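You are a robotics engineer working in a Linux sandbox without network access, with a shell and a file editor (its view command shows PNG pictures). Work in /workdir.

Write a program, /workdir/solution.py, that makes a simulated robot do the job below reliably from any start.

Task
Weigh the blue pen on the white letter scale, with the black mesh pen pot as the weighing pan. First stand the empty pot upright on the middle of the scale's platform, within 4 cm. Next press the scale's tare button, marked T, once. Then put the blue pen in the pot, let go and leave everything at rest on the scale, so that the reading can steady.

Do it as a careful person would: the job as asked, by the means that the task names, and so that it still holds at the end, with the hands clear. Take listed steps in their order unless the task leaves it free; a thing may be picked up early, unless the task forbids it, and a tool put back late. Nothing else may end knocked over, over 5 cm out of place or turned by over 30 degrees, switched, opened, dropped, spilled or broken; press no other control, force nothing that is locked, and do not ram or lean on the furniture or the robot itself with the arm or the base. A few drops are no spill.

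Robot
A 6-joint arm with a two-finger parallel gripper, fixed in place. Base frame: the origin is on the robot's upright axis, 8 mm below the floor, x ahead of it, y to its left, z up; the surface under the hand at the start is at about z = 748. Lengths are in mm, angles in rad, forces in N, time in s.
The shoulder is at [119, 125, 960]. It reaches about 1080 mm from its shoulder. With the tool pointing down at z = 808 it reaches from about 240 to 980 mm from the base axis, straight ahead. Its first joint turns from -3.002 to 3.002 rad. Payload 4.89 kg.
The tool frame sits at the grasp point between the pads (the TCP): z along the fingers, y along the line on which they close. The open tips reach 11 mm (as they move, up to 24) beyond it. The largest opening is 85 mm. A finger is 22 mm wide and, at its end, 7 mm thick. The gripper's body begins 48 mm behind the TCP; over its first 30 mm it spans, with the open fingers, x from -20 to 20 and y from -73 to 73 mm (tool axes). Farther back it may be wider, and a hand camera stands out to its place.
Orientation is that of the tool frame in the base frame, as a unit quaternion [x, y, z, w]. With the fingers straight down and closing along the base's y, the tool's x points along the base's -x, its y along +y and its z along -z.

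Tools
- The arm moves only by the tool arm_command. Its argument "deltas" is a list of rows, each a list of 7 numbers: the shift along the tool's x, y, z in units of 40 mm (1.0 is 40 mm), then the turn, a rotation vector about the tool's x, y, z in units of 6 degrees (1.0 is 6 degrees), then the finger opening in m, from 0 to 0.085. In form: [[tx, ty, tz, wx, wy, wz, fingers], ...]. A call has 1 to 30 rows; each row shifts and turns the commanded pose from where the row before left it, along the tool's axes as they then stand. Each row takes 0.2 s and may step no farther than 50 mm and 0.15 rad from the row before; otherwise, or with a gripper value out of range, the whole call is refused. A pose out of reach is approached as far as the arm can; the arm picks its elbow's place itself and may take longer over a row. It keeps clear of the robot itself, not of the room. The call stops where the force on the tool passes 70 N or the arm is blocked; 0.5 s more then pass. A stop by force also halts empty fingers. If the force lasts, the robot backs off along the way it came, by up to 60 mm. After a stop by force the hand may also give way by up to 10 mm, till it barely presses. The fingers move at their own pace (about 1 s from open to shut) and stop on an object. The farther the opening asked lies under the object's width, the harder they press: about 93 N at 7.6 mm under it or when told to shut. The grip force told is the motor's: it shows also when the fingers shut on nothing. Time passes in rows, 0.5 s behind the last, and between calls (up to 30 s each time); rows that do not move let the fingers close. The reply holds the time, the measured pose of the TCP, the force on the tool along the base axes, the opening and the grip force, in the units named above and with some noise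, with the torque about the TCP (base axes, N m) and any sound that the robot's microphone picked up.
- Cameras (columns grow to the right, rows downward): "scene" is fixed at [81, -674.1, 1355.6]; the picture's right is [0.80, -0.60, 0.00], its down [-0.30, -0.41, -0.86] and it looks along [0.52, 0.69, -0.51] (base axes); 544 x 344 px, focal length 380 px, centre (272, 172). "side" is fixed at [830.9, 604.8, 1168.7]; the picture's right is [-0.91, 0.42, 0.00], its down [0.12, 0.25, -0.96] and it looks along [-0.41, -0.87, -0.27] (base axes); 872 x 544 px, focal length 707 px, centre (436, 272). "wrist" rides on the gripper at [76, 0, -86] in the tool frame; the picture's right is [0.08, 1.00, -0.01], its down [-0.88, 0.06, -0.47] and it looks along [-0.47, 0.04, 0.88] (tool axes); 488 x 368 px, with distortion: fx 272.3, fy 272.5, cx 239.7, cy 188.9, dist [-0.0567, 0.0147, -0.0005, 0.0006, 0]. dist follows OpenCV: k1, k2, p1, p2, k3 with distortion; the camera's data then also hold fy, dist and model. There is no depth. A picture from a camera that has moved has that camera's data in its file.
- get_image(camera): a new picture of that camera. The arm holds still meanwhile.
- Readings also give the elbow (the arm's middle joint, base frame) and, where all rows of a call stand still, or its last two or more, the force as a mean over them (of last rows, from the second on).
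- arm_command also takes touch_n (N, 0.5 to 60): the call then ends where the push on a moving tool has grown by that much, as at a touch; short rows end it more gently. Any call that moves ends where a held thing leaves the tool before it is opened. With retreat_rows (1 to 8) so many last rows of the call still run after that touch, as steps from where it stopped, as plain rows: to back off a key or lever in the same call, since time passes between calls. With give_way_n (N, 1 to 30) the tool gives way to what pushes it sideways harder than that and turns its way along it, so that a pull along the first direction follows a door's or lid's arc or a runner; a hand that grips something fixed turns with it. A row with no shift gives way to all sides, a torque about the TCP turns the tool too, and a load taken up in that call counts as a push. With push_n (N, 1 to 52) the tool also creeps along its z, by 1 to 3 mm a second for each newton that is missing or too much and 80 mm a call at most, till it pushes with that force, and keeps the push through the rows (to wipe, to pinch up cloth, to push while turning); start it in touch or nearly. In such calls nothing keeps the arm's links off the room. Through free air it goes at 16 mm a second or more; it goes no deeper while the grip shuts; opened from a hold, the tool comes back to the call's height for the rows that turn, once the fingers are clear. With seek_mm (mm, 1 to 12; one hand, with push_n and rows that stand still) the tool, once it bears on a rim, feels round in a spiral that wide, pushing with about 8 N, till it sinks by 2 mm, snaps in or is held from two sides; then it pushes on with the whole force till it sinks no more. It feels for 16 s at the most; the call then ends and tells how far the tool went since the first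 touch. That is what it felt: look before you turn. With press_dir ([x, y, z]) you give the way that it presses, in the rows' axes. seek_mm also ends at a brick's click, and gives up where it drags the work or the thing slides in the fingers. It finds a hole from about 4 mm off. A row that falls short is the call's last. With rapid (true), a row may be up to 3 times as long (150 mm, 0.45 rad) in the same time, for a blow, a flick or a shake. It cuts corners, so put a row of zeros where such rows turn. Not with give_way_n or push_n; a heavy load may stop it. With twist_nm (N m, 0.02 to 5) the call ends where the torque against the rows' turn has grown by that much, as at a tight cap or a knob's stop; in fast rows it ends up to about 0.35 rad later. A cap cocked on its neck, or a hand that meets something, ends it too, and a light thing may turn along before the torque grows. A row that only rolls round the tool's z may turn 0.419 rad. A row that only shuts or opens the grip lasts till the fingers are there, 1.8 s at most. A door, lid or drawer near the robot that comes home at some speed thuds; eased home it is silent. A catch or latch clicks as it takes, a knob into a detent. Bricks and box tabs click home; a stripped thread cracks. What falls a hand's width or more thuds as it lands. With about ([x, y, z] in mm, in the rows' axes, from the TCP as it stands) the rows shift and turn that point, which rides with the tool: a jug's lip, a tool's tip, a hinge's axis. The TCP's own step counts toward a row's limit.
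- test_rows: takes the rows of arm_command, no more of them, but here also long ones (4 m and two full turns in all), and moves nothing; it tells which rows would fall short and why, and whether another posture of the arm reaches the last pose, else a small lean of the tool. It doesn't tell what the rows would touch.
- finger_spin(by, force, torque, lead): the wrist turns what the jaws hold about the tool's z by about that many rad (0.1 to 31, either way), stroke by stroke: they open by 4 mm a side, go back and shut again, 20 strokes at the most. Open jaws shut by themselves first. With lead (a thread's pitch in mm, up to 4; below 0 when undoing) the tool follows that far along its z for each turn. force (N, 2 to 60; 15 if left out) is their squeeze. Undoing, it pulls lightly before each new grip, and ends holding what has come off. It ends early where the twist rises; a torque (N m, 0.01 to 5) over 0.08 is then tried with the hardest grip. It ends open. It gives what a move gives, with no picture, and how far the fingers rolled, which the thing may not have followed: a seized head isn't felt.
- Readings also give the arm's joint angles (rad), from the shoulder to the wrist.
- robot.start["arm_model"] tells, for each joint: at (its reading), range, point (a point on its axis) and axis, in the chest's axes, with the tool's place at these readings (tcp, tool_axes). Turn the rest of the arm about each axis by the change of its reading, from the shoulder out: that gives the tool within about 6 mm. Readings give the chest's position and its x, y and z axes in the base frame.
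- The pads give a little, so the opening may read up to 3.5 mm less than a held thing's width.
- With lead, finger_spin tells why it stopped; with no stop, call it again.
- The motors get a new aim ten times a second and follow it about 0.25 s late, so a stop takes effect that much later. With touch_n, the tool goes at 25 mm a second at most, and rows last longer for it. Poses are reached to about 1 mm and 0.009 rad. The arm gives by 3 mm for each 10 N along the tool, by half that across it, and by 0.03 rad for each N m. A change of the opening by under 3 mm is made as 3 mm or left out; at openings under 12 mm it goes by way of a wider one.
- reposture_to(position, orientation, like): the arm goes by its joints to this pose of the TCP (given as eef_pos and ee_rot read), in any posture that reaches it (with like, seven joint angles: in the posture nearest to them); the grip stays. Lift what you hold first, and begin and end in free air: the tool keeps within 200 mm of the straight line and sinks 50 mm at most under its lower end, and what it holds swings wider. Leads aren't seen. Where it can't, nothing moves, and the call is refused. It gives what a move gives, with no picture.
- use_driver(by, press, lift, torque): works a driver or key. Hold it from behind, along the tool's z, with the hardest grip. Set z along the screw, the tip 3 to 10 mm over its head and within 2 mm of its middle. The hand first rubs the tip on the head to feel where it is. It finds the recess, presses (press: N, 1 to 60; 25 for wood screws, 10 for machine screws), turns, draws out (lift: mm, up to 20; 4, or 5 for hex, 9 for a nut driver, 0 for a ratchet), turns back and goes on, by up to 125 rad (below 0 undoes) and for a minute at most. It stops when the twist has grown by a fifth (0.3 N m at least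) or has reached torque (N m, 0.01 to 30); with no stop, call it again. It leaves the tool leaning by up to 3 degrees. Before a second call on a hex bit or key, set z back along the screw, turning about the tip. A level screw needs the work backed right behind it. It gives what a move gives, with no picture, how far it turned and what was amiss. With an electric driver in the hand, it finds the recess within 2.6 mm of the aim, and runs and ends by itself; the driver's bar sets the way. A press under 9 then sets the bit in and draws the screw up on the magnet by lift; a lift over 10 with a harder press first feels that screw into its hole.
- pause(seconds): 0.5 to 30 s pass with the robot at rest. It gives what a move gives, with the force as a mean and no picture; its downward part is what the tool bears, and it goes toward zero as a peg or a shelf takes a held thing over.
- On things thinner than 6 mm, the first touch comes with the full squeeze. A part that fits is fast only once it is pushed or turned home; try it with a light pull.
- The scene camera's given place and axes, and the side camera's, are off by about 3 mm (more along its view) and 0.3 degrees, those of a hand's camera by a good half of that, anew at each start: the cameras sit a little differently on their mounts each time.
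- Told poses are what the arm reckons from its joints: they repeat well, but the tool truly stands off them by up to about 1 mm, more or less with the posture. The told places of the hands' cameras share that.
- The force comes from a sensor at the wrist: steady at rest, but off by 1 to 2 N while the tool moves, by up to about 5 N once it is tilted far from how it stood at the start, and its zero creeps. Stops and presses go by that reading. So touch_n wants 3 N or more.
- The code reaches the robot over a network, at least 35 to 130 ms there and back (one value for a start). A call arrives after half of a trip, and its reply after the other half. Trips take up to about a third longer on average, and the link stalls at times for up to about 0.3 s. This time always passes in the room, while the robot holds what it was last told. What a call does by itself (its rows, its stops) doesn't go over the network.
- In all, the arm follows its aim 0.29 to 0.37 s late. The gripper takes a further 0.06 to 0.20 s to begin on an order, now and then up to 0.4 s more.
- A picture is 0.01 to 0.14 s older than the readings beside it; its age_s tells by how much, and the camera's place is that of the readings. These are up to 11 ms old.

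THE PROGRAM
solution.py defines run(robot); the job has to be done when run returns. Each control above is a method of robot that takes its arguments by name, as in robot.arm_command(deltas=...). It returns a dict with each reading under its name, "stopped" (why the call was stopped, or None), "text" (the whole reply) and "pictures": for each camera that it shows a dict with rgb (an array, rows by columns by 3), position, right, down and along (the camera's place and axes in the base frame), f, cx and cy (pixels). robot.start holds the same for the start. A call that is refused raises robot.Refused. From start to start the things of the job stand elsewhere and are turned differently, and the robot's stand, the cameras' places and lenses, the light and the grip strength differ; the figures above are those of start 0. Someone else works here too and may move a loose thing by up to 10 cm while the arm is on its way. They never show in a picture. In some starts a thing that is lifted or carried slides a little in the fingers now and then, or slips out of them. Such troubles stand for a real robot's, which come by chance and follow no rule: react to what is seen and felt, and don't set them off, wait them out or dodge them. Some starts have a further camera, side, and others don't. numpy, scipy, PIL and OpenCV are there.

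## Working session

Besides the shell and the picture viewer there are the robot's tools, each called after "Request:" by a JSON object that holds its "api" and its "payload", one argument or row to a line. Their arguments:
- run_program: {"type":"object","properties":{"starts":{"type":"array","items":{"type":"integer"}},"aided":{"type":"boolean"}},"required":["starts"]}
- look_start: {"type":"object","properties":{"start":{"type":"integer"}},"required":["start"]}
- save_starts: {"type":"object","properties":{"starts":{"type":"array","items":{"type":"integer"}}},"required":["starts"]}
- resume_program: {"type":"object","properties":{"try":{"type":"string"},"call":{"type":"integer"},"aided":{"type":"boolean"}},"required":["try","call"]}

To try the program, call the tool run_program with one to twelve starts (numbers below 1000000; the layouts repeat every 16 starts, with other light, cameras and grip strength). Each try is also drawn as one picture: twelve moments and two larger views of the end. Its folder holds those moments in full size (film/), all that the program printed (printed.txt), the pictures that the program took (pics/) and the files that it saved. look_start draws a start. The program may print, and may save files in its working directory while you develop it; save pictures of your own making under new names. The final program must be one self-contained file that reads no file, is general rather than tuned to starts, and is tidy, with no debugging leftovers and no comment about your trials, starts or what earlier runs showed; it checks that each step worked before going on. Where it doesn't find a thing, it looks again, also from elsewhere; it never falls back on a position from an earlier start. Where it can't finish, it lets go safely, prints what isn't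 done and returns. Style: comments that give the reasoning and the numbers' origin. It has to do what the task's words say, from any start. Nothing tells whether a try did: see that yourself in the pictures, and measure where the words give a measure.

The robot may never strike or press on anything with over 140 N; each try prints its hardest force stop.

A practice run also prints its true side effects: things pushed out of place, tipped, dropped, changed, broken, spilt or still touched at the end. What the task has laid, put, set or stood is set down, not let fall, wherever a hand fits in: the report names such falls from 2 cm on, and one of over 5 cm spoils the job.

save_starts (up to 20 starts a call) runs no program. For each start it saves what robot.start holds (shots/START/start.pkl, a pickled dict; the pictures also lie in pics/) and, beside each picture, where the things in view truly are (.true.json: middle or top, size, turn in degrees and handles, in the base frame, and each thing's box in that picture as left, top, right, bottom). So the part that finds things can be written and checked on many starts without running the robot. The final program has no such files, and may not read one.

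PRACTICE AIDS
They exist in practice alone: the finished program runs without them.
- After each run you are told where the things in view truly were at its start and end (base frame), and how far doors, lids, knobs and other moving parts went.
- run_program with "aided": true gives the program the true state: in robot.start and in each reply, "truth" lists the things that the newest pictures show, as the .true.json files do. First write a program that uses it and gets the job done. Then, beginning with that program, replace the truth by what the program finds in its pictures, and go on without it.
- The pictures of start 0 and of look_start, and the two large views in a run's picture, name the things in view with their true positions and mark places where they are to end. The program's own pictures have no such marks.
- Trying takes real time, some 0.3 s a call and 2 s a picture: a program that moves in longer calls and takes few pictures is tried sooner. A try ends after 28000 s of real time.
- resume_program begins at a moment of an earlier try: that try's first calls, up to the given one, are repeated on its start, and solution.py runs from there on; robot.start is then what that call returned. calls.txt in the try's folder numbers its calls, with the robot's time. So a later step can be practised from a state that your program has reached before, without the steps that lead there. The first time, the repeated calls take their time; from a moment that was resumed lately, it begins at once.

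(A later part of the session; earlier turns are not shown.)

Request:
{"api": "run_program", "payload": {
  "starts": [28,29,30,31,32,33,37,41,46,47,53,62],
  "aided": true
}}

```text
start 28: the program ran to its end; ended at 282 s after 183 calls; force stops 0; side effects: none; picture: runs/015_start28/film.png
truly, at the start (base frame, mm): pen pot middle [693.0, 177.0, 747.0], turned -81.0 degrees; letter scale pan top [693.0, -154.0, 716.0], turned -95.0 degrees; letter scale tare button middle [587.0, -199.0, 717.0], slid to -0.0 (shut 0.0, open 2.0); pen middle [495.0, -249.0, 704.0], turned 87.0 degrees
truly, at the end (base frame, mm): pen pot middle [691.0, -152.0, 764.0], turned -81.0 degrees; letter scale pan top [693.0, -154.0, 716.0], turned -95.0 degrees; letter scale tare button middle [587.0, -199.0, 717.0], slid to -0.0 (shut 0.0, open 2.0); pen middle [695.0, -156.0, 778.0], turned 171.0 degrees; letter scale middle [675.0, -153.0, 708.0], turned -95.0 degrees
truly, parts that move: letter scale tare button slides from 0 (shut) to 2 (open) mm: -0 at the start, -0 to -0 on the way, -0 at the end; letterbox door turns from 0 (shut) to 112 (open) degrees: 0 at the start, 0 to 0 on the way, 0 at the end; top drawer slides from 0 (shut) to 371 (open) mm: 0 at the start, 0 to 0 on the way, 0 at the end; letterbox lock turns from 0 (shut) to 90 (open) degrees: 0 at the start, 0 to 0 on the way, 0 at the end
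[168.2] Setback: a move was stopped in row 3: the held thing left the tool.
[282.3] Done: the pen rests in the pot on the tared scale.

start 29: the program ran to its end; ended at 221 s after 139 calls; force stops 0; side effects: none; picture: runs/015_start29/film.png
truly, at the start (base frame, mm): pen pot middle [549.0, -48.0, 717.0], turned 178.0 degrees; letter scale pan top [652.0, -221.0, 688.0], turned -79.0 degrees; letter scale tare button middle [568.0, -289.0, 689.0], slid to -0.0 (shut 0.0, open 2.0); pen middle [498.0, -384.0, 676.0], turned -148.0 degrees; letter scale middle [636.0, -224.0, 680.0], turned -79.0 degrees; ink pad middle [710.0, -388.0, 678.0], turned -68.0 degrees; pencil middle [542.0, -490.0, 675.0], turned -70.0 degrees; pink envelope middle [689.0, -503.0, 672.0], turned 3.0 degrees
truly, at the end (base frame, mm): pen pot middle [651.0, -221.0, 733.0], turned 178.0 degrees; letter scale pan top [652.0, -221.0, 688.0], turned -79.0 degrees; letter scale tare button middle [568.0, -289.0, 689.0], slid to -0.0 (shut 0.0, open 2.0); pen middle [654.0, -229.0, 746.0], turned -20.0 degrees; letter scale middle [636.0, -224.0, 680.0], turned -79.0 degrees
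truly, parts that move: letter scale tare button slides from 0 (shut) to 2 (open) mm: -0 at the start, -0 to -0 on the way, -0 at the end; letterbox door turns from 0 (shut) to 112 (open) degrees: 0 at the start, 0 to 0 on the way, 0 at the end; top drawer slides from 0 (shut) to 350 (open) mm: 0 at the start, 0 to 0 on the way, 0 at the end; middle drawer slides from 0 (shut) to 350 (open) mm: 0 at the start, 0 to 0 on the way, 0 at the end
[220.6] Done: the pen rests in the pot on the tared scale.

start 30: the program ran to its end; ended at 228 s after 152 calls; force stops 0; side effects: none; picture: runs/015_start30/film.png
truly, at the start (base frame, mm): pen pot middle [603.0, 80.0, 722.0], turned -10.0 degrees; letter scale pan top [678.0, -130.0, 693.0], turned -83.0 degrees; letter scale tare button middle [588.0, -193.0, 694.0], slid to -0.0 (shut 0.0, open 2.0); pen middle [566.0, -353.0, 680.0], turned 144.0 degrees; pencil middle [493.0, -439.0, 679.0], turned -130.0 degrees
truly, at the end (base frame, mm): pen pot middle [679.0, -130.0, 738.0], turned -14.0 degrees; letter scale pan top [678.0, -130.0, 693.0], turned -83.0 degrees; letter scale tare button middle [588.0, -193.0, 694.0], slid to -0.0 (shut 0.0, open 2.0); pen middle [696.0, -134.0, 758.0], turned 169.0 degrees; letter scale middle [662.0, -132.0, 684.0], turned -83.0 degrees
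truly, parts that move: letter scale tare button slides from 0 (shut) to 2 (open) mm: -0 at the start, -0 to -0 on the way, -0 at the end; letterbox lock turns from 0 (shut) to 90 (open) degrees: 0 at the start, 0 to 0 on the way, 0 at the end; letterbox door turns from 0 (shut) to 112 (open) degrees: 0 at the start, 0 to 0 on the way, 0 at the end
[36.5] Setback: the pot is no longer where it was.
[228.0] Done: the pen rests in the pot on the tared scale.

start 31: the program ran to its end; ended at 208 s after 140 calls; force stops 0; side effects: none; picture: runs/015_start31/film.png
truly, at the start (base frame, mm): pen pot middle [713.0, 10.0, 716.0], turned 135.0 degrees; letter scale pan top [785.0, -204.0, 687.0], turned -107.0 degrees; letter scale tare button middle [677.0, -224.0, 688.0], slid to -0.0 (shut 0.0, open 2.0); pen middle [639.0, -326.0, 675.0], turned -30.0 degrees
truly, at the end (base frame, mm): pen pot middle [784.0, -203.0, 733.0], turned 136.0 degrees; letter scale pan top [785.0, -204.0, 687.0], turned -107.0 degrees; letter scale tare button middle [677.0, -224.0, 688.0], slid to -0.0 (shut 0.0, open 2.0); pen middle [789.0, -205.0, 746.0], turned -15.0 degrees; letter scale middle [769.0, -199.0, 679.0], turned -107.0 degrees
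truly, parts that move: letter scale tare button slides from 0 (shut) to 2 (open) mm: -0 at the start, -0 to -0 on the way, -0 at the end; letterbox lock turns from 0 (shut) to 90 (open) degrees: 0 at the start, 0 to 0 on the way, 0 at the end; letterbox door turns from 0 (shut) to 112 (open) degrees: 0 at the start, 0 to 0 on the way, 0 at the end
[208.1] Done: the pen rests in the pot on the tared scale.

start 32: the program ran to its end; ended at 244 s after 155 calls; force stops 0; side effects: none; picture: runs/015_start32/film.png
truly, at the start (base frame, mm): pen pot middle [625.0, 88.0, 799.0], turned -83.0 degrees; letter scale pan top [696.0, -148.0, 767.0], turned -95.0 degrees; letter scale tare button middle [585.0, -195.0, 768.0], slid to -0.0 (shut 0.0, open 2.0); pen middle [480.0, -307.0, 753.0], turned 27.0 degrees; black key middle [873.0, 187.0, 895.0], turned -1.0 degrees; letterbox door middle [882.0, 247.0, 890.0], turned to 0.0 degrees (shut 0.0, open 112.0)
truly, at the end (base frame, mm): pen pot middle [697.0, -146.0, 817.0], turned -84.0 degrees; letter scale pan top [696.0, -148.0, 767.0], turned -95.0 degrees; letter scale tare button middle [585.0, -195.0, 768.0], slid to -0.0 (shut 0.0, open 2.0); pen middle [715.0, -155.0, 839.0], turned -14.0 degrees; letter scale middle [678.0, -147.0, 758.0], turned -95.0 degrees
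truly, parts that move: letter scale tare button slides from 0 (shut) to 2 (open) mm: -0 at the start, -0 to -0 on the way, -0 at the end; letterbox door turns from 0 (shut) to 112 (open) degrees: 0 at the start, 0 to 0 on the way, 0 at the end
[43.0] Setback: the pot is no longer where it was.
[244.4] Done: the pen rests in the pot on the tared scale.

start 33: the program ran to its end; ended at 304 s after 184 calls; force stops 0; side effects: none; picture: runs/015_start33/film.png
truly, at the start (base frame, mm): pen pot middle [514.0, 254.0, 750.0], turned -1.0 degrees; letter scale pan top [624.0, 0.0, 720.0], turned -64.0 degrees; letter scale tare button middle [557.0, -92.0, 721.0], slid to -0.0 (shut 0.0, open 2.0); pen middle [496.0, -194.0, 708.0], turned -87.0 degrees; letter scale middle [609.0, -8.0, 712.0], turned -64.0 degrees; black key middle [804.0, 237.0, 841.0], turned 6.0 degrees; letterbox lock middle [820.0, 231.0, 842.0], turned to 0.0 degrees (shut 0.0, open 90.0)
truly, at the end (base frame, mm): pen pot middle [623.0, -1.0, 768.0], turned 0.0 degrees; letter scale pan top [624.0, 0.0, 720.0], turned -64.0 degrees; letter scale tare button middle [557.0, -92.0, 721.0], slid to -0.0 (shut 0.0, open 2.0); pen middle [627.0, -3.0, 781.0], turned 175.0 degrees; letter scale middle [609.0, -8.0, 712.0], turned -64.0 degrees; pencil middle [503.0, -320.0, 707.0], turned -34.0 degrees; black key middle [804.0, 237.0, 841.0], turned 6.0 degrees
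truly, parts that move: letter scale tare button slides from 0 (shut) to 2 (open) mm: -0 at the start, -0 to -0 on the way, -0 at the end; letterbox lock turns from 0 (shut) to 90 (open) degrees: 0 at the start, 0 to 0 on the way, 0 at the end; letterbox door turns from 0 (shut) to 112 (open) degrees: 0 at the start, 0 to 0 on the way, 0 at the end; top drawer slides from 0 (shut) to 369 (open) mm: 0 at the start, 0 to 0 on the way, 0 at the end; middle drawer slides from 0 (shut) to 369 (open) mm: 0 at the start, 0 to 0 on the way, 0 at the end
[182.7] Setback: a move was stopped in row 4: the held thing left the tool.
[304.1] Done: the pen rests in the pot on the tared scale.

start 37: the program ran to its end; ended at 292 s after 182 calls; force stops 1, the hardest at 92 N; side effects: none; picture: runs/015_start37/film.png
truly, at the start (base frame, mm): pen pot middle [608.0, -9.0, 795.0], turned 132.0 degrees; letter scale pan top [647.0, -257.0, 763.0], turned -81.0 degrees; letter scale tare button middle [549.0, -330.0, 764.0], slid to -0.0 (shut 0.0, open 2.0); pen middle [470.0, -584.0, 749.0], turned -98.0 degrees; letter scale middle [629.0, -260.0, 754.0], turned -81.0 degrees; black key middle [871.0, 184.0, 892.0], turned -3.0 degrees
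truly, at the end (base frame, mm): pen pot middle [647.0, -257.0, 814.0], turned 157.0 degrees; letter scale pan top [647.0, -257.0, 763.0], turned -81.0 degrees; letter scale tare button middle [549.0, -330.0, 764.0], slid to -0.0 (shut 0.0, open 2.0); pen middle [651.0, -259.0, 828.0], turned 157.0 degrees; letter scale middle [629.0, -260.0, 754.0], turned -81.0 degrees
truly, parts that move: letter scale tare button slides from 0 (shut) to 2 (open) mm: -0 at the start, -0 to -0 on the way, -0 at the end; letterbox door turns from 0 (shut) to 112 (open) degrees: 0 at the start, 0 to 0 on the way, 0 at the end; top drawer slides from 0 (shut) to 394 (open) mm: 0 at the start, 0 to 0 on the way, 0 at the end; desk lamp switch slides from 0 (shut) to 2 (open) mm: -0 at the start, -0 to -0 on the way, -0 at the end; middle drawer slides from 0 (shut) to 394 (open) mm: 0 at the start, 0 to 0 on the way, 0 at the end
[54.7] Setback: a move was stopped in row 5: the force on the tool passed its limit at 92 N (the readings are from af
[57.5] Setback: the pot has slipped out of the fingers.
[81.2] Setback: the pot is no longer where it was.
[292.3] Done: the pen rests in the pot on the tared scale.

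start 41: the program ran to its end; ended at 212 s after 138 calls; force stops 0; side effects: none; picture: runs/015_start41/film.png
truly, at the start (base frame, mm): pen pot middle [630.0, -16.0, 744.0], turned 136.0 degrees; letter scale pan top [674.0, -209.0, 714.0], turned -91.0 degrees; letter scale tare button middle [573.0, -260.0, 715.0], slid to -0.0 (shut 0.0, open 2.0); pen middle [551.0, -488.0, 702.0], turned -89.0 degrees; black key middle [853.0, 176.0, 834.0], turned 3.0 degrees; letter scale middle [657.0, -209.0, 705.0], turned -91.0 degrees; letterbox door middle [858.0, 233.0, 829.0], turned to 0.0 degrees (shut 0.0, open 112.0)
truly, at the end (base frame, mm): pen pot middle [676.0, -207.0, 761.0], turned 134.0 degrees; letter scale pan top [674.0, -209.0, 714.0], turned -91.0 degrees; letter scale tare button middle [573.0, -260.0, 715.0], slid to -0.0 (shut 0.0, open 2.0); pen middle [682.0, -207.0, 774.0], turned 162.0 degrees; letter scale middle [657.0, -209.0, 705.0], turned -91.0 degrees
truly, parts that move: letter scale tare button slides from 0 (shut) to 2 (open) mm: -0 at the start, -0 to -0 on the way, -0 at the end; letterbox door turns from 0 (shut) to 112 (open) degrees: 0 at the start, 0 to 0 on the way, 0 at the end
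[211.8] Done: the pen rests in the pot on the tared scale.

start 46: the program ran to its end; ended at 271 s after 166 calls; force stops 0; side effects: none; picture: runs/015_start46/film.png
truly, at the start (base frame, mm): pen pot middle [603.0, 79.0, 722.0], turned -10.0 degrees; letter scale pan top [678.0, -130.0, 693.0], turned -83.0 degrees; letter scale tare button middle [588.0, -193.0, 694.0], slid to -0.0 (shut 0.0, open 2.0); pen middle [566.0, -353.0, 680.0], turned 144.0 degrees; black key middle [870.0, 135.0, 809.0], turned 1.0 degrees; letterbox door middle [878.0, 190.0, 805.0], turned to 0.0 degrees (shut 0.0, open 112.0)
truly, at the end (base frame, mm): pen pot middle [677.0, -126.0, 738.0], turned -14.0 degrees; letter scale pan top [678.0, -130.0, 693.0], turned -83.0 degrees; letter scale tare button middle [588.0, -193.0, 694.0], slid to -0.0 (shut 0.0, open 2.0); pen middle [682.0, -125.0, 751.0], turned 167.0 degrees; letter scale middle [662.0, -132.0, 684.0], turned -83.0 degrees
truly, parts that move: letter scale tare button slides from 0 (shut) to 2 (open) mm: -0 at the start, -0 to -0 on the way, -0 at the end; letterbox door turns from 0 (shut) to 112 (open) degrees: 0 at the start, 0 to 0 on the way, 0 at the end; letterbox lock turns from 0 (shut) to 90 (open) degrees: 0 at the start, 0 to 0 on the way, 0 at the end; top drawer slides from 0 (shut) to 356 (open) mm: 0 at the start, 0 to 0 on the way, 0 at the end; middle drawer slides from 0 (shut) to 356 (open) mm: 0 at the start, 0 to 0 on the way, 0 at the end
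[154.1] Setback: the pen is no longer where it was.
[271.2] Done: the pen rests in the pot on the tared scale.

start 47: the program ran to its end; ended at 231 s after 142 calls; force stops 0; side effects: none; picture: runs/015_start47/film.png
truly, at the start (base frame, mm): pen pot middle [713.0, 10.0, 716.0], turned 135.0 degrees; letter scale pan top [785.0, -203.0, 687.0], turned -107.0 degrees; letter scale tare button middle [678.0, -224.0, 688.0], slid to -0.0 (shut 0.0, open 2.0); pen middle [639.0, -325.0, 675.0], turned -30.0 degrees; pencil middle [602.0, -487.0, 674.0], turned -90.0 degrees
truly, at the end (base frame, mm): pen pot middle [784.0, -198.0, 733.0], turned 133.0 degrees; letter scale pan top [785.0, -203.0, 687.0], turned -107.0 degrees; letter scale tare button middle [678.0, -224.0, 688.0], slid to -0.0 (shut 0.0, open 2.0); pen middle [788.0, -199.0, 746.0], turned 164.0 degrees; letter scale middle [769.0, -199.0, 679.0], turned -107.0 degrees
truly, parts that move: letter scale tare button slides from 0 (shut) to 2 (open) mm: -0 at the start, -0 to -0 on the way, -0 at the end; letterbox lock turns from 0 (shut) to 90 (open) degrees: 0 at the start, 0 to 0 on the way, 0 at the end; letterbox door turns from 0 (shut) to 112 (open) degrees: 0 at the start, 0 to 0 on the way, 0 at the end; top drawer slides from 0 (shut) to 353 (open) mm: 0 at the start, 0 to 0 on the way, 0 at the end; middle drawer slides from 0 (shut) to 353 (open) mm: 0 at the start, 0 to 0 on the way, 0 at the end
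[231.4] Done: the pen rests in the pot on the tared scale.

start 53: the program ran to its end; ended at 218 s after 145 calls; force stops 0; side effects: none; picture: runs/015_start53/film.png
truly, at the start (base frame, mm): pen pot middle [608.0, -9.0, 795.0], turned 132.0 degrees; letter scale pan top [647.0, -257.0, 763.0], turned -81.0 degrees; letter scale tare button middle [550.0, -330.0, 764.0], slid to -0.0 (shut 0.0, open 2.0); pen middle [471.0, -584.0, 749.0], turned -98.0 degrees
truly, at the end (base frame, mm): pen pot middle [654.0, -259.0, 814.0], turned 129.0 degrees; letter scale pan top [647.0, -257.0, 763.0], turned -81.0 degrees; letter scale tare button middle [550.0, -330.0, 764.0], slid to -0.0 (shut 0.0, open 2.0); pen middle [659.0, -261.0, 827.0], turned 158.0 degrees; letter scale middle [629.0, -260.0, 754.0], turned -81.0 degrees
truly, parts that move: letter scale tare button slides from 0 (shut) to 2 (open) mm: -0 at the start, -0 to -0 on the way, -0 at the end; letterbox lock turns from 0 (shut) to 90 (open) degrees: 0 at the start, 0 to 0 on the way, 0 at the end; letterbox door turns from 0 (shut) to 112 (open) degrees: 0 at the start, 0 to 0 on the way, 0 at the end; top drawer slides from 0 (shut) to 394 (open) mm: 0 at the start, 0 to 0 on the way, 0 at the end; middle drawer slides from 0 (shut) to 394 (open) mm: 0 at the start, 0 to 0 on the way, 0 at the end; desk lamp switch slides from 0 (shut) to 2 (open) mm: -0 at the start, -0 to -0 on the way, -0 at the end
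[217.9] Done: the pen rests in the pot on the tared scale.

start 62: the program ran to its end; ended at 211 s after 139 calls; force stops 0; side effects: none; picture: runs/015_start62/film.png
truly, at the start (base frame, mm): pen pot middle [603.0, 80.0, 722.0], turned -10.0 degrees; letter scale pan top [678.0, -130.0, 693.0], turned -83.0 degrees; letter scale tare button middle [588.0, -193.0, 694.0], slid to -0.0 (shut 0.0, open 2.0); pen middle [566.0, -353.0, 680.0], turned 144.0 degrees; letter scale middle [662.0, -132.0, 684.0], turned -83.0 degrees; pencil middle [493.0, -439.0, 679.0], turned -130.0 degrees
truly, at the end (base frame, mm): pen pot middle [677.0, -126.0, 738.0], turned -13.0 degrees; letter scale pan top [678.0, -130.0, 693.0], turned -83.0 degrees; letter scale tare button middle [588.0, -193.0, 694.0], slid to -0.0 (shut 0.0, open 2.0); pen middle [682.0, -126.0, 750.0], turned 167.0 degrees; letter scale middle [662.0, -132.0, 684.0], turned -83.0 degrees
truly, parts that move: letter scale tare button slides from 0 (shut) to 2 (open) mm: -0 at the start, -0 to -0 on the way, -0 at the end; letterbox lock turns from 0 (shut) to 90 (open) degrees: 0 at the start, 0 to 0 on the way, 0 at the end; letterbox door turns from 0 (shut) to 112 (open) degrees: 0 at the start, 0 to 0 on the way, 0 at the end; middle drawer slides from 0 (shut) to 356 (open) mm: 0 at the start, 0 to 0 on the way, 0 at the end
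[210.9] Done: the pen rests in the pot on the tared scale.
```

```bash
cd /workdir && cat part_head.py && cat part_job.py
```

```text
"""Weigh the blue pen on the letter scale, with the mesh pen pot as the pan.

The pot is taken by its wall and stood on the platform, the tare button is pressed with
the shut fingers, and the pen is taken near one end, turned upright and lowered to the
pot's floor. Things are found by fitting models of their edges to the pictures, and are
looked at again just before each contact, since they may have been moved or have slid.
Lengths are in mm, angles in rad, forces in N; places are in the base frame.
"""
from collections import namedtuple
from contextlib import suppress
from dataclasses import dataclass, replace
from itertools import chain, product

import cv2
import numpy as np
from scipy import ndimage
from scipy.spatial.transform import Rotation

X, Y, UP = np.eye(3)


# ---------------------------------------------------------------- the arm

ROLL_LIMIT = 2.88  # the last joint may go to 2.97 either way
WRIST_REACH = 890  # from the base axis; with the hand lifted, the arm is stretched at about 915


class Setback(Exception):
    """An attempt went wrong, but the step may be tried again."""


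class Unfinished(Exception):
    """The job can't be taken any further."""


def attitude(heading, lean=0.0):
    """Tool axes with the camera's side towards the heading and the fingers pointing down,
    or by `lean` towards the heading."""
    x = np.cos(lean) * level(heading) + np.sin(lean) * UP
    z = np.sin(lean) * level(heading) - np.cos(lean) * UP
    return np.column_stack([x, np.cross(z, x), z])


def homeward(place):
    """The heading from a place to the robot; with it the wrist is near its range's middle."""
    return heading_of(-place)


class Arm:
    """Straight moves in the base frame, the grip and the cameras."""

    def __init__(self, robot):
        self.robot = robot
        self.opening = 85.0
        self.note(robot.start)
        pictures = robot.start["pictures"]
        self.fixed_cameras = [name for name in pictures if name != "wrist"]
        wrist = pictures["wrist"]
        self.eye = self.axes.T @ (wrist["position"] - self.place)
        # The fingers fill the picture's lower part, so things are centred 7 degrees higher.
        self.gaze = self.axes.T @ unit(wrist["along"] - 0.12 * np.asarray(wrist["down"]))
        # From the model: the first joint's axis, how far behind the TCP the last two axes
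        # meet, and how far that point lies beside the plane in which the arm swings.
        model = robot.start["arm_model"]
        points, tcp = np.array(model["point"]), np.array(model["tcp"])
        self.turret = points[0]
        self.hand_length = (tcp - points[-2]) @ model["axis"][-1]
        self.side_offset = (points[-1] - points[0]) @ model["axis"][1]

    def roll_at(self, place, axes):
        """The last joint's angle at a pose."""
        wrist = place - self.hand_length * axes[:, 2] - self.turret
        swing = heading_of(wrist) - np.arcsin(min(self.side_offset / np.hypot(*wrist[:2]), 1))
        return -heading_of(np.cross(level(swing + np.pi / 2), axes[:, 2]) @ axes)

    def within_roll(self, place, axes, limit=ROLL_LIMIT):
        """The axes, turned about the vertical as far as the last joint's range demands."""
        roll = self.roll_at(place, axes)
        return rotation((roll - np.clip(roll, -limit, limit)) * UP) @ axes

    def outreach(self, place, axes):
        """How far the wrist stands from the base axis at a pose."""
        return np.hypot(*(place - self.hand_length * axes[:, 2])[:2])

    def note(self, reply):
        self.place = np.array(reply["eef_pos"], float)
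        self.axes = Rotation.from_quat(reply["ee_rot"]).as_matrix()
        self.gap = reply["finger_gap"]
        self.roll = reply["joint angles"][-1]
        return reply["stopped"]

    def send(self, rows, **options):
        """Run the rows, 30 a call; gives the reason if they were stopped."""
        deltas = [[*map(float, row), self.opening / 1000] for row in rows]
        for first in range(0, len(deltas), 30):
            stopped = self.note(self.robot.arm_command(deltas=deltas[first:first + 30], **options))
            if stopped:
                return stopped
        return None

    def move(self, place, axes=None, step=45.0):
        """Go to a pose through free air, easing in and out so as not to jerk a held thing."""
        axes = self.axes if axes is None else axes
        unwind = self.roll - self.roll_at(place, axes)
        if abs(unwind) > 2.4:  # the short way round may lead past the last joint's end
            self.glide((self.place + place) / 2, rotation(unwind / 2 * UP) @ self.axes, step)
        self.glide(place, axes, step)

    def glide(self, place, axes, step):
        shift = self.axes.T @ (place - self.place)
        turn = Rotation.from_matrix(self.axes.T @ axes).as_rotvec()
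        # The middle row of a cosine ramp is pi/2 times the mean; a row may turn 0.15 rad.
        count = 1 + int(np.pi / 2 * max(np.linalg.norm(shift) / step, np.linalg.norm(turn) / 0.145))
        done = (1 - np.cos(np.linspace(0, np.pi, count + 1))) / 2
        stopped = self.send([*(rotation(-turn * before) @ shift * part / 40),
                             *(turn * part / np.radians(6))]
                            for before, part in zip(done, np.diff(done)))
        if stopped:
            raise Setback(f"a move was {stopped.split(';')[0]}")
        if np.linalg.norm(place - self.place) > 15:
            raise Setback("the arm fell short of its aim")

    def slow_rows(self, place, step):
        shift = self.axes.T @ (place - self.place)
        count = 1 + int(np.linalg.norm(shift) / step)
        return [[*(shift / count / 40), 0, 0, 0]] * count

    def feel(self, place, step, force):
        """Go towards a place till the push has grown by `force`; tells whether it stopped.

        Stops come 0.3 s late, so rows of about 1 mm are used where a touch is expected.
        """
        return bool(self.send(self.slow_rows(place, step), touch_n=force))

    def press(self, place, force):
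        """Like feel, but draw back 30 mm in the same call, so that a key gets one clean stroke."""
        rows = self.slow_rows(place, np.linalg.norm(place - self.place) / 20)
        return bool(self.send(rows + [[0, 0, -0.25, 0, 0, 0]] * 3, touch_n=force, retreat_rows=3))

    def slide(self, shift, force):
        """Move sideways while pressing down with the force."""
        self.send(self.slow_rows(self.place + shift, 3), push_n=force)

    def grip(self, opening):
        if opening != self.opening:
            self.opening = opening
            self.send([np.zeros(6)])

    def wait(self, seconds):
        self.note(self.robot.pause(seconds=seconds))

    def look(self, camera="wrist"):
        # A picture is older than the camera's told place, so the hand comes to rest first.
        boxes = ()
        if camera == "wrist":
            self.wait(0.5)
            boxes = hand_boxes(self.place, self.axes, max(self.gap, 0))
        return Picture(self.robot.get_image(camera=camera)["pictures"][camera], boxes)


# ---------------------------------------------------------------- the job

ROUGH_TOP = 730      # desk-top things are about this high; it only scales the first search
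CRUISE = 215         # TCP over the desk: the tips clear scale, pot and an upright pen (175)
ATTEMPTS = 8         # for each step: a thing may be moved, and slip, more than once
EMPTY_GAP = 1.5      # empty fingers shut to 0, and the pot's wall leaves 5
POT_OPENING = 40     # 17 mm of room on each side of the pot's wall
POT_CLEARANCE = 12   # the carried pot's foot over the scale: low, so that it can't fall far
PEN_OPENING = 28     # 7 mm of room on each side of barrel and clip, and slim beside neighbours
PEN_SLIDE = 75       # brings an end clear of a pencil lying alongside, or of the scale's corner
# The pen is taken with the hand leaning one way and put down with it leaning 50 degrees the
# other way, which leaves it 15 degrees off upright. With more lean at the desk, only the
# pads' corners would reach the pen.
PEN_LEAN, PEN_SLANT = np.radians(25), np.radians(15)

# A way to take the pen: its cost, the spot along the pen, the camera's side (0: towards the
# tip), the hand's lean and opening, and where the pen's axis then lies in the tool frame.
PenGrasp = namedtuple("PenGrasp", "cost spot side lean opening pinch")
PEN_GRASPS = [
    # Leaning, near an end: still on barrel or grip, and over the rim once the pen is in the pot.
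    *(PenGrasp(cost, spot, np.pi * (spot > 0), PEN_LEAN, PEN_OPENING, (-6, 0, 21.5))
      for cost, spot in ((0, -44), (0, 44), (3, -56), (3, 51))),
    # Upright, to fetch it from where the hand can't lean.
    *(PenGrasp(9, spot, side, 0, PEN_OPENING, (0, 0, 19.5))
      for spot, side in product(range(-50, 51, 25), (0, np.pi))),
    # The shut tips on top of it, to slide it out from where no finger fits beside it.
    *(PenGrasp(11 + abs(aside) / 10, spot, side, 0, 0, (aside, 0, 29))
      for spot, side, aside in product((-40, 40), (np.pi / 2, -np.pi / 2), (0, 7, -7)))]

# Boxes (tool x, y, z) round pads, links, palm, body and its side box, and the camera.
HAND_PARTS = [((-11, 11), (-29, 29), (-14, 24)), ((-20, 20), (-47, 47), (-32, -14)),
              ((-20, 20), (-68, 68), (-80, -32)), ((-63, 38), (-38, 38), (-140, -75)),
              ((60, 105), (-20, 20), (-115, -70))]
HAND_POINTS = np.array([point for part in HAND_PARTS
                        for point in product(*(np.linspace(*span, 7) for span in part))])

# The thing in the tool frame, its spot between the pads, and the pose at which it was taken.
Hold = namedtuple("Hold", "thing spot place axes")


class Job:
    def __init__(self, robot):
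        self.arm = Arm(robot)
        self.search_height = self.arm.place[2]
        self.desk = ROUGH_TOP + 40  # on the high side till it is measured
        self.scale = self.pot = self.pen = None
        self.hold = None
        self.tried = []  # spots of the pen that were tried in vain, each with where it lay

    # ---- getting about and looking

    def rise(self):
        arm = self.arm
        if arm.place[2] < self.desk + CRUISE - 5:
            inward = max(arm.outreach(arm.place, arm.axes) - WRIST_REACH, 0)
            arm.move(at_height(arm.place + inward * level(homeward(arm.place)), self.desk + CRUISE))

    def travel(self, place, axes):
        """Go to a pose over the top of the things on the desk."""
        self.rise()
        self.arm.move(at_height(place, max(place[2], self.desk + CRUISE)), axes)
        if place[2] < self.desk + CRUISE - 1:
            self.arm.move(place, axes)

    def view(self, point, offset=(0, 0, 0), side=None):
        """A hand picture of the point from cruising height, by default from the robot's side.

        The offset is in tool axes. Far out, where tall things stand along the back of a desk,
        the hand leans so that the wrist stays nearer to the robot.
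        """
        lean = np.clip((np.hypot(*point[:2]) - 780) / 300, 0, 0.4)
        axes = attitude(homeward(point), -lean) if side is None else attitude(side)
        axes = self.arm.within_roll(point, axes, 2.6)
        eye, gaze = axes @ self.arm.eye, axes @ self.arm.gaze
        drop = point[2] - (self.desk + CRUISE + eye[2])
        self.rise()
        self.arm.grip(85)
        self.travel(point - gaze * drop / gaze[2] - eye + axes @ offset, axes)
        return self.arm.look()

    def look_around(self):
        """Fresh pictures: from every camera, from two arcs over the desk, and behind the pot."""
        for camera in ["wrist", *self.arm.fixed_cameras]:
            yield self.arm.look(camera)
        for radius, bearing in ((560, -0.3), (560, 0.3), (400, 0.3), (400, -0.5), (560, -0.8)):
            place = at_height(radius * level(bearing), self.search_height)
            self.travel(place, attitude(homeward(place)))
            self.arm.grip(85)
            for camera in ["wrist", *self.arm.fixed_cameras]:
                yield self.arm.look(camera)
        if self.pot:
            for turn in (1.8, -1.8):
                yield self.view(self.pot.origin, (0, 0, -60), homeward(self.pot.origin) + turn)

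    def triangulate(self, sighting):
        """The true place and size of a flat thing, from three sides.

        Gives None where the views disagree: it was a false find, or was moved meanwhile.
        """
        side = None
        if self.pot and apart(sighting.origin, self.pot.origin) < 150:
            # Go round till the pot is out of the way, but not behind, where the wall is.
            home = homeward(sighting.origin)
            away = (sighting.origin - self.pot.origin) @ rotation(home * UP)
            side = home + np.clip(heading_of(away), -1.9, 1.9)
        pictures, finds = [], [sighting]
        for offset in ((35, 0, -25), (0, 70, 0), (0, -70, 0)):
            pictures.append(self.view(finds[-1].origin, offset, side))
            finds.append(find(sighting.shape, pictures[-1], sighting.origin[2]))
            if not finds[-1]:
                return None
        eyes = [picture.eye for picture in pictures]
        (back, miss_back), (front, miss_front) = (
            crossing(eyes, [thing.point(x * X) for thing in finds[1:]]) for x in (-50, 50))
        size = np.linalg.norm(front - back) / 100
        if max(miss_back, miss_front) > 4 or not 0.75 < size < 1.2:
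            return None
        if sighting.shape is SCALE:
            thing = Thing(SCALE, (back + front) / 2, finds[-1].axes, np.full(3, size))
            thing = fit(thing, pictures, (2, 2, 2), (0, 0, 0.01), 0.01, (0.02, 0.02, 0))
        else:
            thing = Thing(PEN, (back + front) / 2, frame_along(front - back), np.full(3, size))
            thing = fit(thing, pictures, (2, 2, 3), (0, 0.03, 0.02), 0.02)
        return thing if all(support(thing, picture) for picture in pictures) else None

    def locate(self, shape, z):
        for picture in self.look_around():
            sighting = find(shape, picture, z)
            thing = sighting and self.triangulate(sighting)
            if thing:
                return thing
        raise Setback(f"the {shape.name} is nowhere to be seen")

    def locate_scale(self):
        self.scale = self.locate(SCALE, ROUGH_TOP)
        self.desk = self.scale.point(-SCALE_HEIGHT * UP)[2]

    def update_scale(self, picture):
        """Follow the scale if it was moved; where the hand can't see it, ask the other cameras."""
        seen = find_again(self.scale, picture)
        if seen:
            self.scale = seen
            return
        for camera in self.arm.fixed_cameras:
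            seen = find(SCALE, self.arm.look(camera), self.scale.origin[2], self.scale.size)
            if seen:
                # These cameras err by up to 12 mm, so only a larger change is believed.
                if apart(seen.origin, self.scale.origin) > 15:
                    self.scale = seen
                return

    def sight_pot(self, picture):
< truncated lines 314-426 >
...e[2]), axes)
        arm.move(place + 40 * UP)
        arm.feel(place, 2, 4)
        self.release()

    def let_go(self):
        """Put back what is still held, free the fingers and lift the hand clear."""
        if self.holding():
            self.lay_down(self.hold.place, self.hold.axes)
        else:
            self.release()
        self.rise()

    def persist(self, step):
        """Try a step again after a setback: once with what is held, then from a new grasp."""
        kept = False
        for _ in range(ATTEMPTS):
            try:
                return step()
            except Setback as setback:
                reason = str(setback)
                print(f"Setback: {reason}.")
            kept = self.holding() and not kept
            if not kept:
                with suppress(Setback):
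                    self.let_go()
        raise Unfinished(reason)

    # ---- step 1: the pot

    def pot_centred(self, tolerance):
        return (apart(self.pot.origin, self.scale.point(PLATFORM)) < tolerance
                and self.pot.tilt() < np.radians(6))

    def pot_spot(self, pot):
        """Where the rim is taken: on the robot's side, away from whatever stands behind."""
        side = level(homeward(pot.origin)) @ pot.axes
        return (POT_RADIUS - 1) * unit(at_height(side, 0)) + POT_HEIGHT * UP

    def pot_grasp(self, pot):
        """One finger inside and one outside, since the pot is as wide as the jaws open."""
        spot = self.pot_spot(pot)
        y, z = pot.axes @ unit(at_height(-spot, 0)), -pot.axes[:, 2]
        # With the TCP 7 mm under the rim, 31 of the pads' 37 mm lie on the wall.
        return pot.point(spot) + 7 * z, np.column_stack([np.cross(y, z), y, z])

    def pick_pot(self):
        pot = self.close_in(self.pot, self.pot_grasp, POT_OPENING, 55)
        if self.arm.feel(self.pot_grasp(pot)[0], 5, 5):
            raise Setback("the fingers met something over the pot")
        self.take(pot, self.pot_spot(pot), UP, (2, 14))

    def lift_pot(self):
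        """Hold the pot level, with its foot just higher than the scale."""
        arm, pot = self.arm, self.in_hand()
        foot = at_height(pot.origin, self.scale.origin[2] + POT_CLEARANCE)
        axes = turn_onto(pot.axes[:, 2], UP) @ arm.axes
        if pot.tilt() > np.radians(8):  # its foot needs room to swing
            arm.move(arm.place + (20 + 70 * np.sin(pot.tilt())) * UP, step=15)
            arm.move(arm.place, axes)
            foot = at_height(self.in_hand().origin, foot[2])
        elif pot.tilt() < np.radians(3):  # no more than the fit's own error
            axes = arm.axes
        arm.move(self.tcp_for(0 * UP, foot, axes), axes, 15)

    def set_pot_down(self):
        """Carry the pot over the platform in short stages, looking at its seat in the fingers
        and at the scale after each, and lower it till the platform bears it."""
        arm = self.arm
        self.lift_pot()
        for _ in range(10):
            self.update_scale(self.check_hold((2, 2, 4), (0.04, 0.04, 0)))
            self.pot, goal = self.in_hand(), self.scale.point(PLATFORM) + POT_CLEARANCE * UP
            way = apart(self.pot.origin, goal)
            if self.pot.tilt() > np.radians(4) or self.pot.origin[2] < goal[2] - 4:
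                self.lift_pot()
            elif way < 5:
                break
            stage = goal + at_height(self.pot.origin - goal, 0) * max(1 - 110 / max(way, 1), 0)
            arm.move(self.tcp_for(0 * UP, stage, arm.axes), step=25)
        below = self.in_hand().origin[2] - self.scale.origin[2]
        landed = arm.feel(arm.place - (below + 12) * UP, 1.5, 3)
        self.pot = self.in_hand()
        if not landed:
            raise Setback("the pot did not meet the platform")
        self.release()

    def stand_pot(self, tolerance=20):
        """Get the pot to the platform's middle. Half of the 40 mm allowed leaves room for
        errors, and for the hand at the button."""
        if not self.hold:
            self.locate_pot()
        if self.hold or not self.pot_centred(tolerance):
            if not self.hold:
                self.pick_pot()
            self.set_pot_down()
            self.locate_pot()
        self.update_scale(self.view(self.scale.origin))
        if not self.pot_centred(tolerance):
            raise Setback("the pot is not upright on the middle of the platform")

    # ---- step 2: the tare button

    def read_display(self):
        """The width of the reading, from another side where the display can't be made out."""
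        for offset in ((0, 0, 20), (30, 70, 20), (30, -70, 20), (90, 0, 20)):
            picture = self.view(self.scale.point(DISPLAY), offset)
            self.update_scale(picture)
            width = reading_width(self.scale, picture)
            if width:
                return width
        return None

    def button_press(self, scale):
        """The shut tips on the button, with the camera on the side away from the pot."""
        return scale.point(BUTTON) + tip_reach(0) * UP, attitude(heading_of(scale.axes[:, 0]))

    def reach_button(self):
        """Bring the shut tips to 8 mm over the button; gives the TCP's place at the touch."""
        arm = self.arm
        self.update_scale(self.view(self.scale.point(DISPLAY)))
        self.scale = self.close_in(self.scale, self.button_press, 0, 50)
        picture = arm.look()
        button = fit(replace(self.scale, shape=BUTTON_ALONE), [picture], (2, 2, 0), slack=1.5)
        if not support(button, picture):
            raise Setback("the tare button is not under the fingers")
        place = self.button_press(button)[0]
        if arm.feel(place + 8 * UP, 5, 5):
            raise Setback("the hand met something over the tare button")
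        return place

    def tare(self):
        """Press once; press again, harder, only if the reading shows that it did not take."""
        arm = self.arm
        before = self.persist(self.read_display)
        for force in (10, 25, 50):
            place = self.persist(self.reach_button)
            # The button travels 2 mm, the arm yields 0.3 mm a newton, and 7 mm are to spare.
            pressed = arm.press(place - (9 + 0.3 * force) * UP, force)
            for _ in range(3):  # the display takes a moment to steady
                arm.wait(2)
                after = self.persist(self.read_display)
                if after and (after < 36 or before and after < before - 5):
                    return
            if pressed and not after:
                print("The display can't be read; the tare press is confirmed by touch only.")
                return
        raise Unfinished("the reading did not go to zero")

    # ---- step 3: the pen

    def pen_grasp(self, pen, grasp):
        """The hand's pose; where the wrist can't roll quite so far, the jaws turn the pen."""
        spot = pen.point(grasp.spot * X)
        axes = attitude(heading_of(pen.axes[:, 0]) + grasp.side, grasp.lean)
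        axes = self.arm.within_roll(spot, axes)
        return spot - axes @ grasp.pinch, axes

    def pose_cost(self, place, axes):
        """How awkward a pose is, weighed in rad of wrist roll; infinite where it is ruled out."""
        hand, outreach = place + HAND_POINTS @ axes.T, self.arm.outreach(place, axes)
        to_pot, to_button = (np.maximum(apart(hand, top) - radius, hand[:, 2] - top[2]).min()
                             for top, radius in ((self.pot.point(POT_HEIGHT * UP), POT_RADIUS),
                                                 (self.scale.point(BUTTON), 10)))
        if min(to_pot, to_button) < 5 or outreach > WRIST_REACH:
            return np.inf
        low = hand[hand[:, 2] < self.scale.origin[2] - 5]
        on_scale = 3 - beside_scale(self.scale, low).min(initial=3)
        # Tall things stand along the back of a desk, so the wrist should not lean far out.
        return (abs(self.arm.roll_at(place, axes)) + max(outreach - 780, 0) / 30
                + 3 * (to_pot < 25) + 2 * on_scale)

    def pen_grasp_cost(self, grasp, picture):
        cost = grasp.cost + self.pose_cost(*self.pen_grasp(self.pen, grasp))
        cost += 6 * sum(spot == grasp.spot and apart(origin, self.pen.origin) < 10
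                        for spot, origin in self.tried)
        if grasp.opening:
            return cost + 15 * cluttered(self.pen, grasp.spot, picture)
        # A slide should end clear of the scale, and lead away from the desk's edges.
        goal = self.pen.point((grasp.spot + np.sign(grasp.spot) * PEN_SLIDE) * X)
        return (cost + 4 * (beside_scale(self.scale, goal) < 20)
                + abs(np.hypot(*goal[:2]) - 600) / 50)

    def pick_pen(self):
        arm = self.arm
        self.pen = self.locate(PEN, self.desk + PEN_RADIUS)
        picture = arm.look()
        cost, grasp = min((self.pen_grasp_cost(grasp, picture), grasp) for grasp in PEN_GRASPS)
        if np.isinf(cost):
            raise Setback("there is no room for the hand at the pen")
        self.tried.append((grasp.spot, self.pen.origin))
        pen = self.close_in(self.pen, lambda seen: self.pen_grasp(seen, grasp), grasp.opening, 35)
        place = self.pen_grasp(pen, grasp)[0]
        # The desk's height is felt, since every millimetre of pad beside the pen counts.
        touched = arm.feel(place + 12 * UP, 4, 4) or arm.feel(place - 9 * UP, 1, 3)
        if arm.place[2] > place[2] + 5:
            raise Setback("the fingers met something beside the pen")
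        if not grasp.opening:
            arm.slide(np.sign(grasp.spot) * PEN_SLIDE * pen.axes[:, 0], 5)
            raise Setback("the pen first had to be slid out of a cramped spot")
        if touched:
            arm.move(arm.place + 0.8 * UP)
        # The pen reads 8 to 13 mm, by how its clip lies; together with a pencil it reads 15.
        self.take(pen, grasp.spot * X, X, (6, 14))
        self.tried.clear()
        if not grasp.lean:
            # Lay it across the front of the scale, with room for a finger in between.
            axes = attitude(heading_of(self.scale.axes[:, 1]))
            target = at_height(self.scale.point((SCALE_LENGTH / 2 + 55) * X), self.desk)
            self.lay_down(self.tcp_for(0 * X, target, axes), axes)
            raise Setback("the pen first had to be fetched from a cramped spot")

    def pen_over_pot(self, foot):
        """The pose that holds the pen at its slant, its foot 25 mm over the pot's mouth."""
        home = homeward(self.pot.origin)
        axes = attitude(home, PEN_LEAN + PEN_SLANT - np.pi / 2)
        slant = np.sin(PEN_SLANT) * level(home) - np.cos(PEN_SLANT) * UP
        # A pen that has swung in the fingers is made up for by 20 degrees at most: beyond
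        # that it may be hanging loose, and would only follow the hand.
        direction = axes @ self.hold.thing.axes @ foot
        swing = min(angle_between(direction, slant), np.radians(20))
        axes = rotation(unit(np.cross(direction, slant)) * swing) @ axes
        return self.tcp_for(foot, self.pot.point(POT_HEIGHT * UP) + 25 * UP, axes), axes

    def raise_pen(self, foot):
        """Turn the pen upright near where it lay, and low, so that it can't fall far."""
        arm = self.arm
        # Nearer than 540 mm to the base axis, the leaning hand's wrist would meet the robot.
        spot = arm.place * max(540 / np.hypot(*arm.place[:2]), 1)
        # The foot dips by 15 mm in the turn. It has to pass over flat things like the scale,
        # or over the pot where that stands within its sweep.
        near_pot = apart(np.array([arm.place, spot]), self.pot.origin).min() < 190
        z = 32 + (self.pot.point(POT_HEIGHT * UP) if near_pot else self.scale.origin)[2]
        arm.move(arm.place + max(z - self.in_hand().point(foot)[2], 15) * UP, step=30)
        axes = self.pen_over_pot(foot)[1]
        arm.move(at_height(spot, self.tcp_for(foot, self.in_hand().point(foot), axes)[2]), axes)

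    def stand_pen(self):
        """Lower the pen's free end, its foot, to the pot's floor and let it lean on the rim."""
        arm = self.arm
        foot = -unit(self.hold.spot) * PEN_LENGTH / 2
        self.raise_pen(foot)

        # Aim at the pot's mouth, till a fresh look at both pen and pot finds the foot over it.
        for _ in range(5):
            picture = self.check_hold((3, 1, 1.5), (0, 0.12, 0.02))
            self.pot = find_again(self.pot, picture) or self.pot
            if apart(self.in_hand().point(foot), self.pot.origin) < 8:
                break
            place, axes = self.pen_over_pot(foot)
            if arm.place[2] < place[2] - 5:
                arm.move(at_height(arm.place, place[2]), step=35)
            arm.move(place, axes, 35)

        # With the foot this far off the middle, the shaft passes the rim as far off it.
        direction = unit(self.in_hand().axes @ foot)
        floor = self.pot.point(POT_FLOOR * UP) + at_height(direction, 0) * POT_HEIGHT / 2
        place = self.tcp_for(foot, floor, arm.axes)
        if not arm.feel(place + 12 * UP, 5, 4):
            arm.feel(place - 6 * UP, 1, 3)
        # A pen that slid down on the way touches early, but one on the rim does so 90 mm early.
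        if self.in_hand().point(foot)[2] > floor[2] + 35:
            raise Setback("the pen caught on the pot")
        self.release()

    def pen_in_pot(self):
        pictures = self.locate_pot()
        return find_pen_in_pot(self.pen.size, self.pot, pictures)

    def put_pen(self):
        if not self.hold:
            if self.pen and self.pen_in_pot():  # it may have slipped out into the pot
                return
            self.pick_pen()
        self.stand_pen()
        if not self.pen_in_pot():
            raise Setback("the pen is not to be seen in the pot")

    def stand_back(self):
        """Take the hand well away, and give the reading time to steady."""
        place = at_height(480 * level(heading_of(self.arm.place)), self.desk + CRUISE + 100)
        self.travel(place, attitude(homeward(place)))
        self.arm.wait(3)


def run(robot):
    job = Job(robot)
    steps = [("find the scale", lambda: job.persist(job.locate_scale)),
             ("stand the pot on the scale", lambda: job.persist(job.stand_pot)),
             ("tare the scale", job.tare),
             ("put the pen in the pot", lambda: job.persist(job.put_pen)),
             ("see that the pot is still in place", lambda: job.persist(lambda: job.stand_pot(34))),
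             ("take the hand clear", job.stand_back)]
    for index, (_, step) in enumerate(steps):
        try:
            step()
        except (Setback, Unfinished, robot.Refused) as reason:
            print(f"Not done: {', '.join(name for name, _ in steps[index:])} ({reason}).")
            try:
                job.let_go()
            except (Setback, robot.Refused) as hindrance:
                print(f"The hand could not be lifted clear ({hindrance}).")
            return
    print("Done: the pen rests in the pot on the tared scale.")
```

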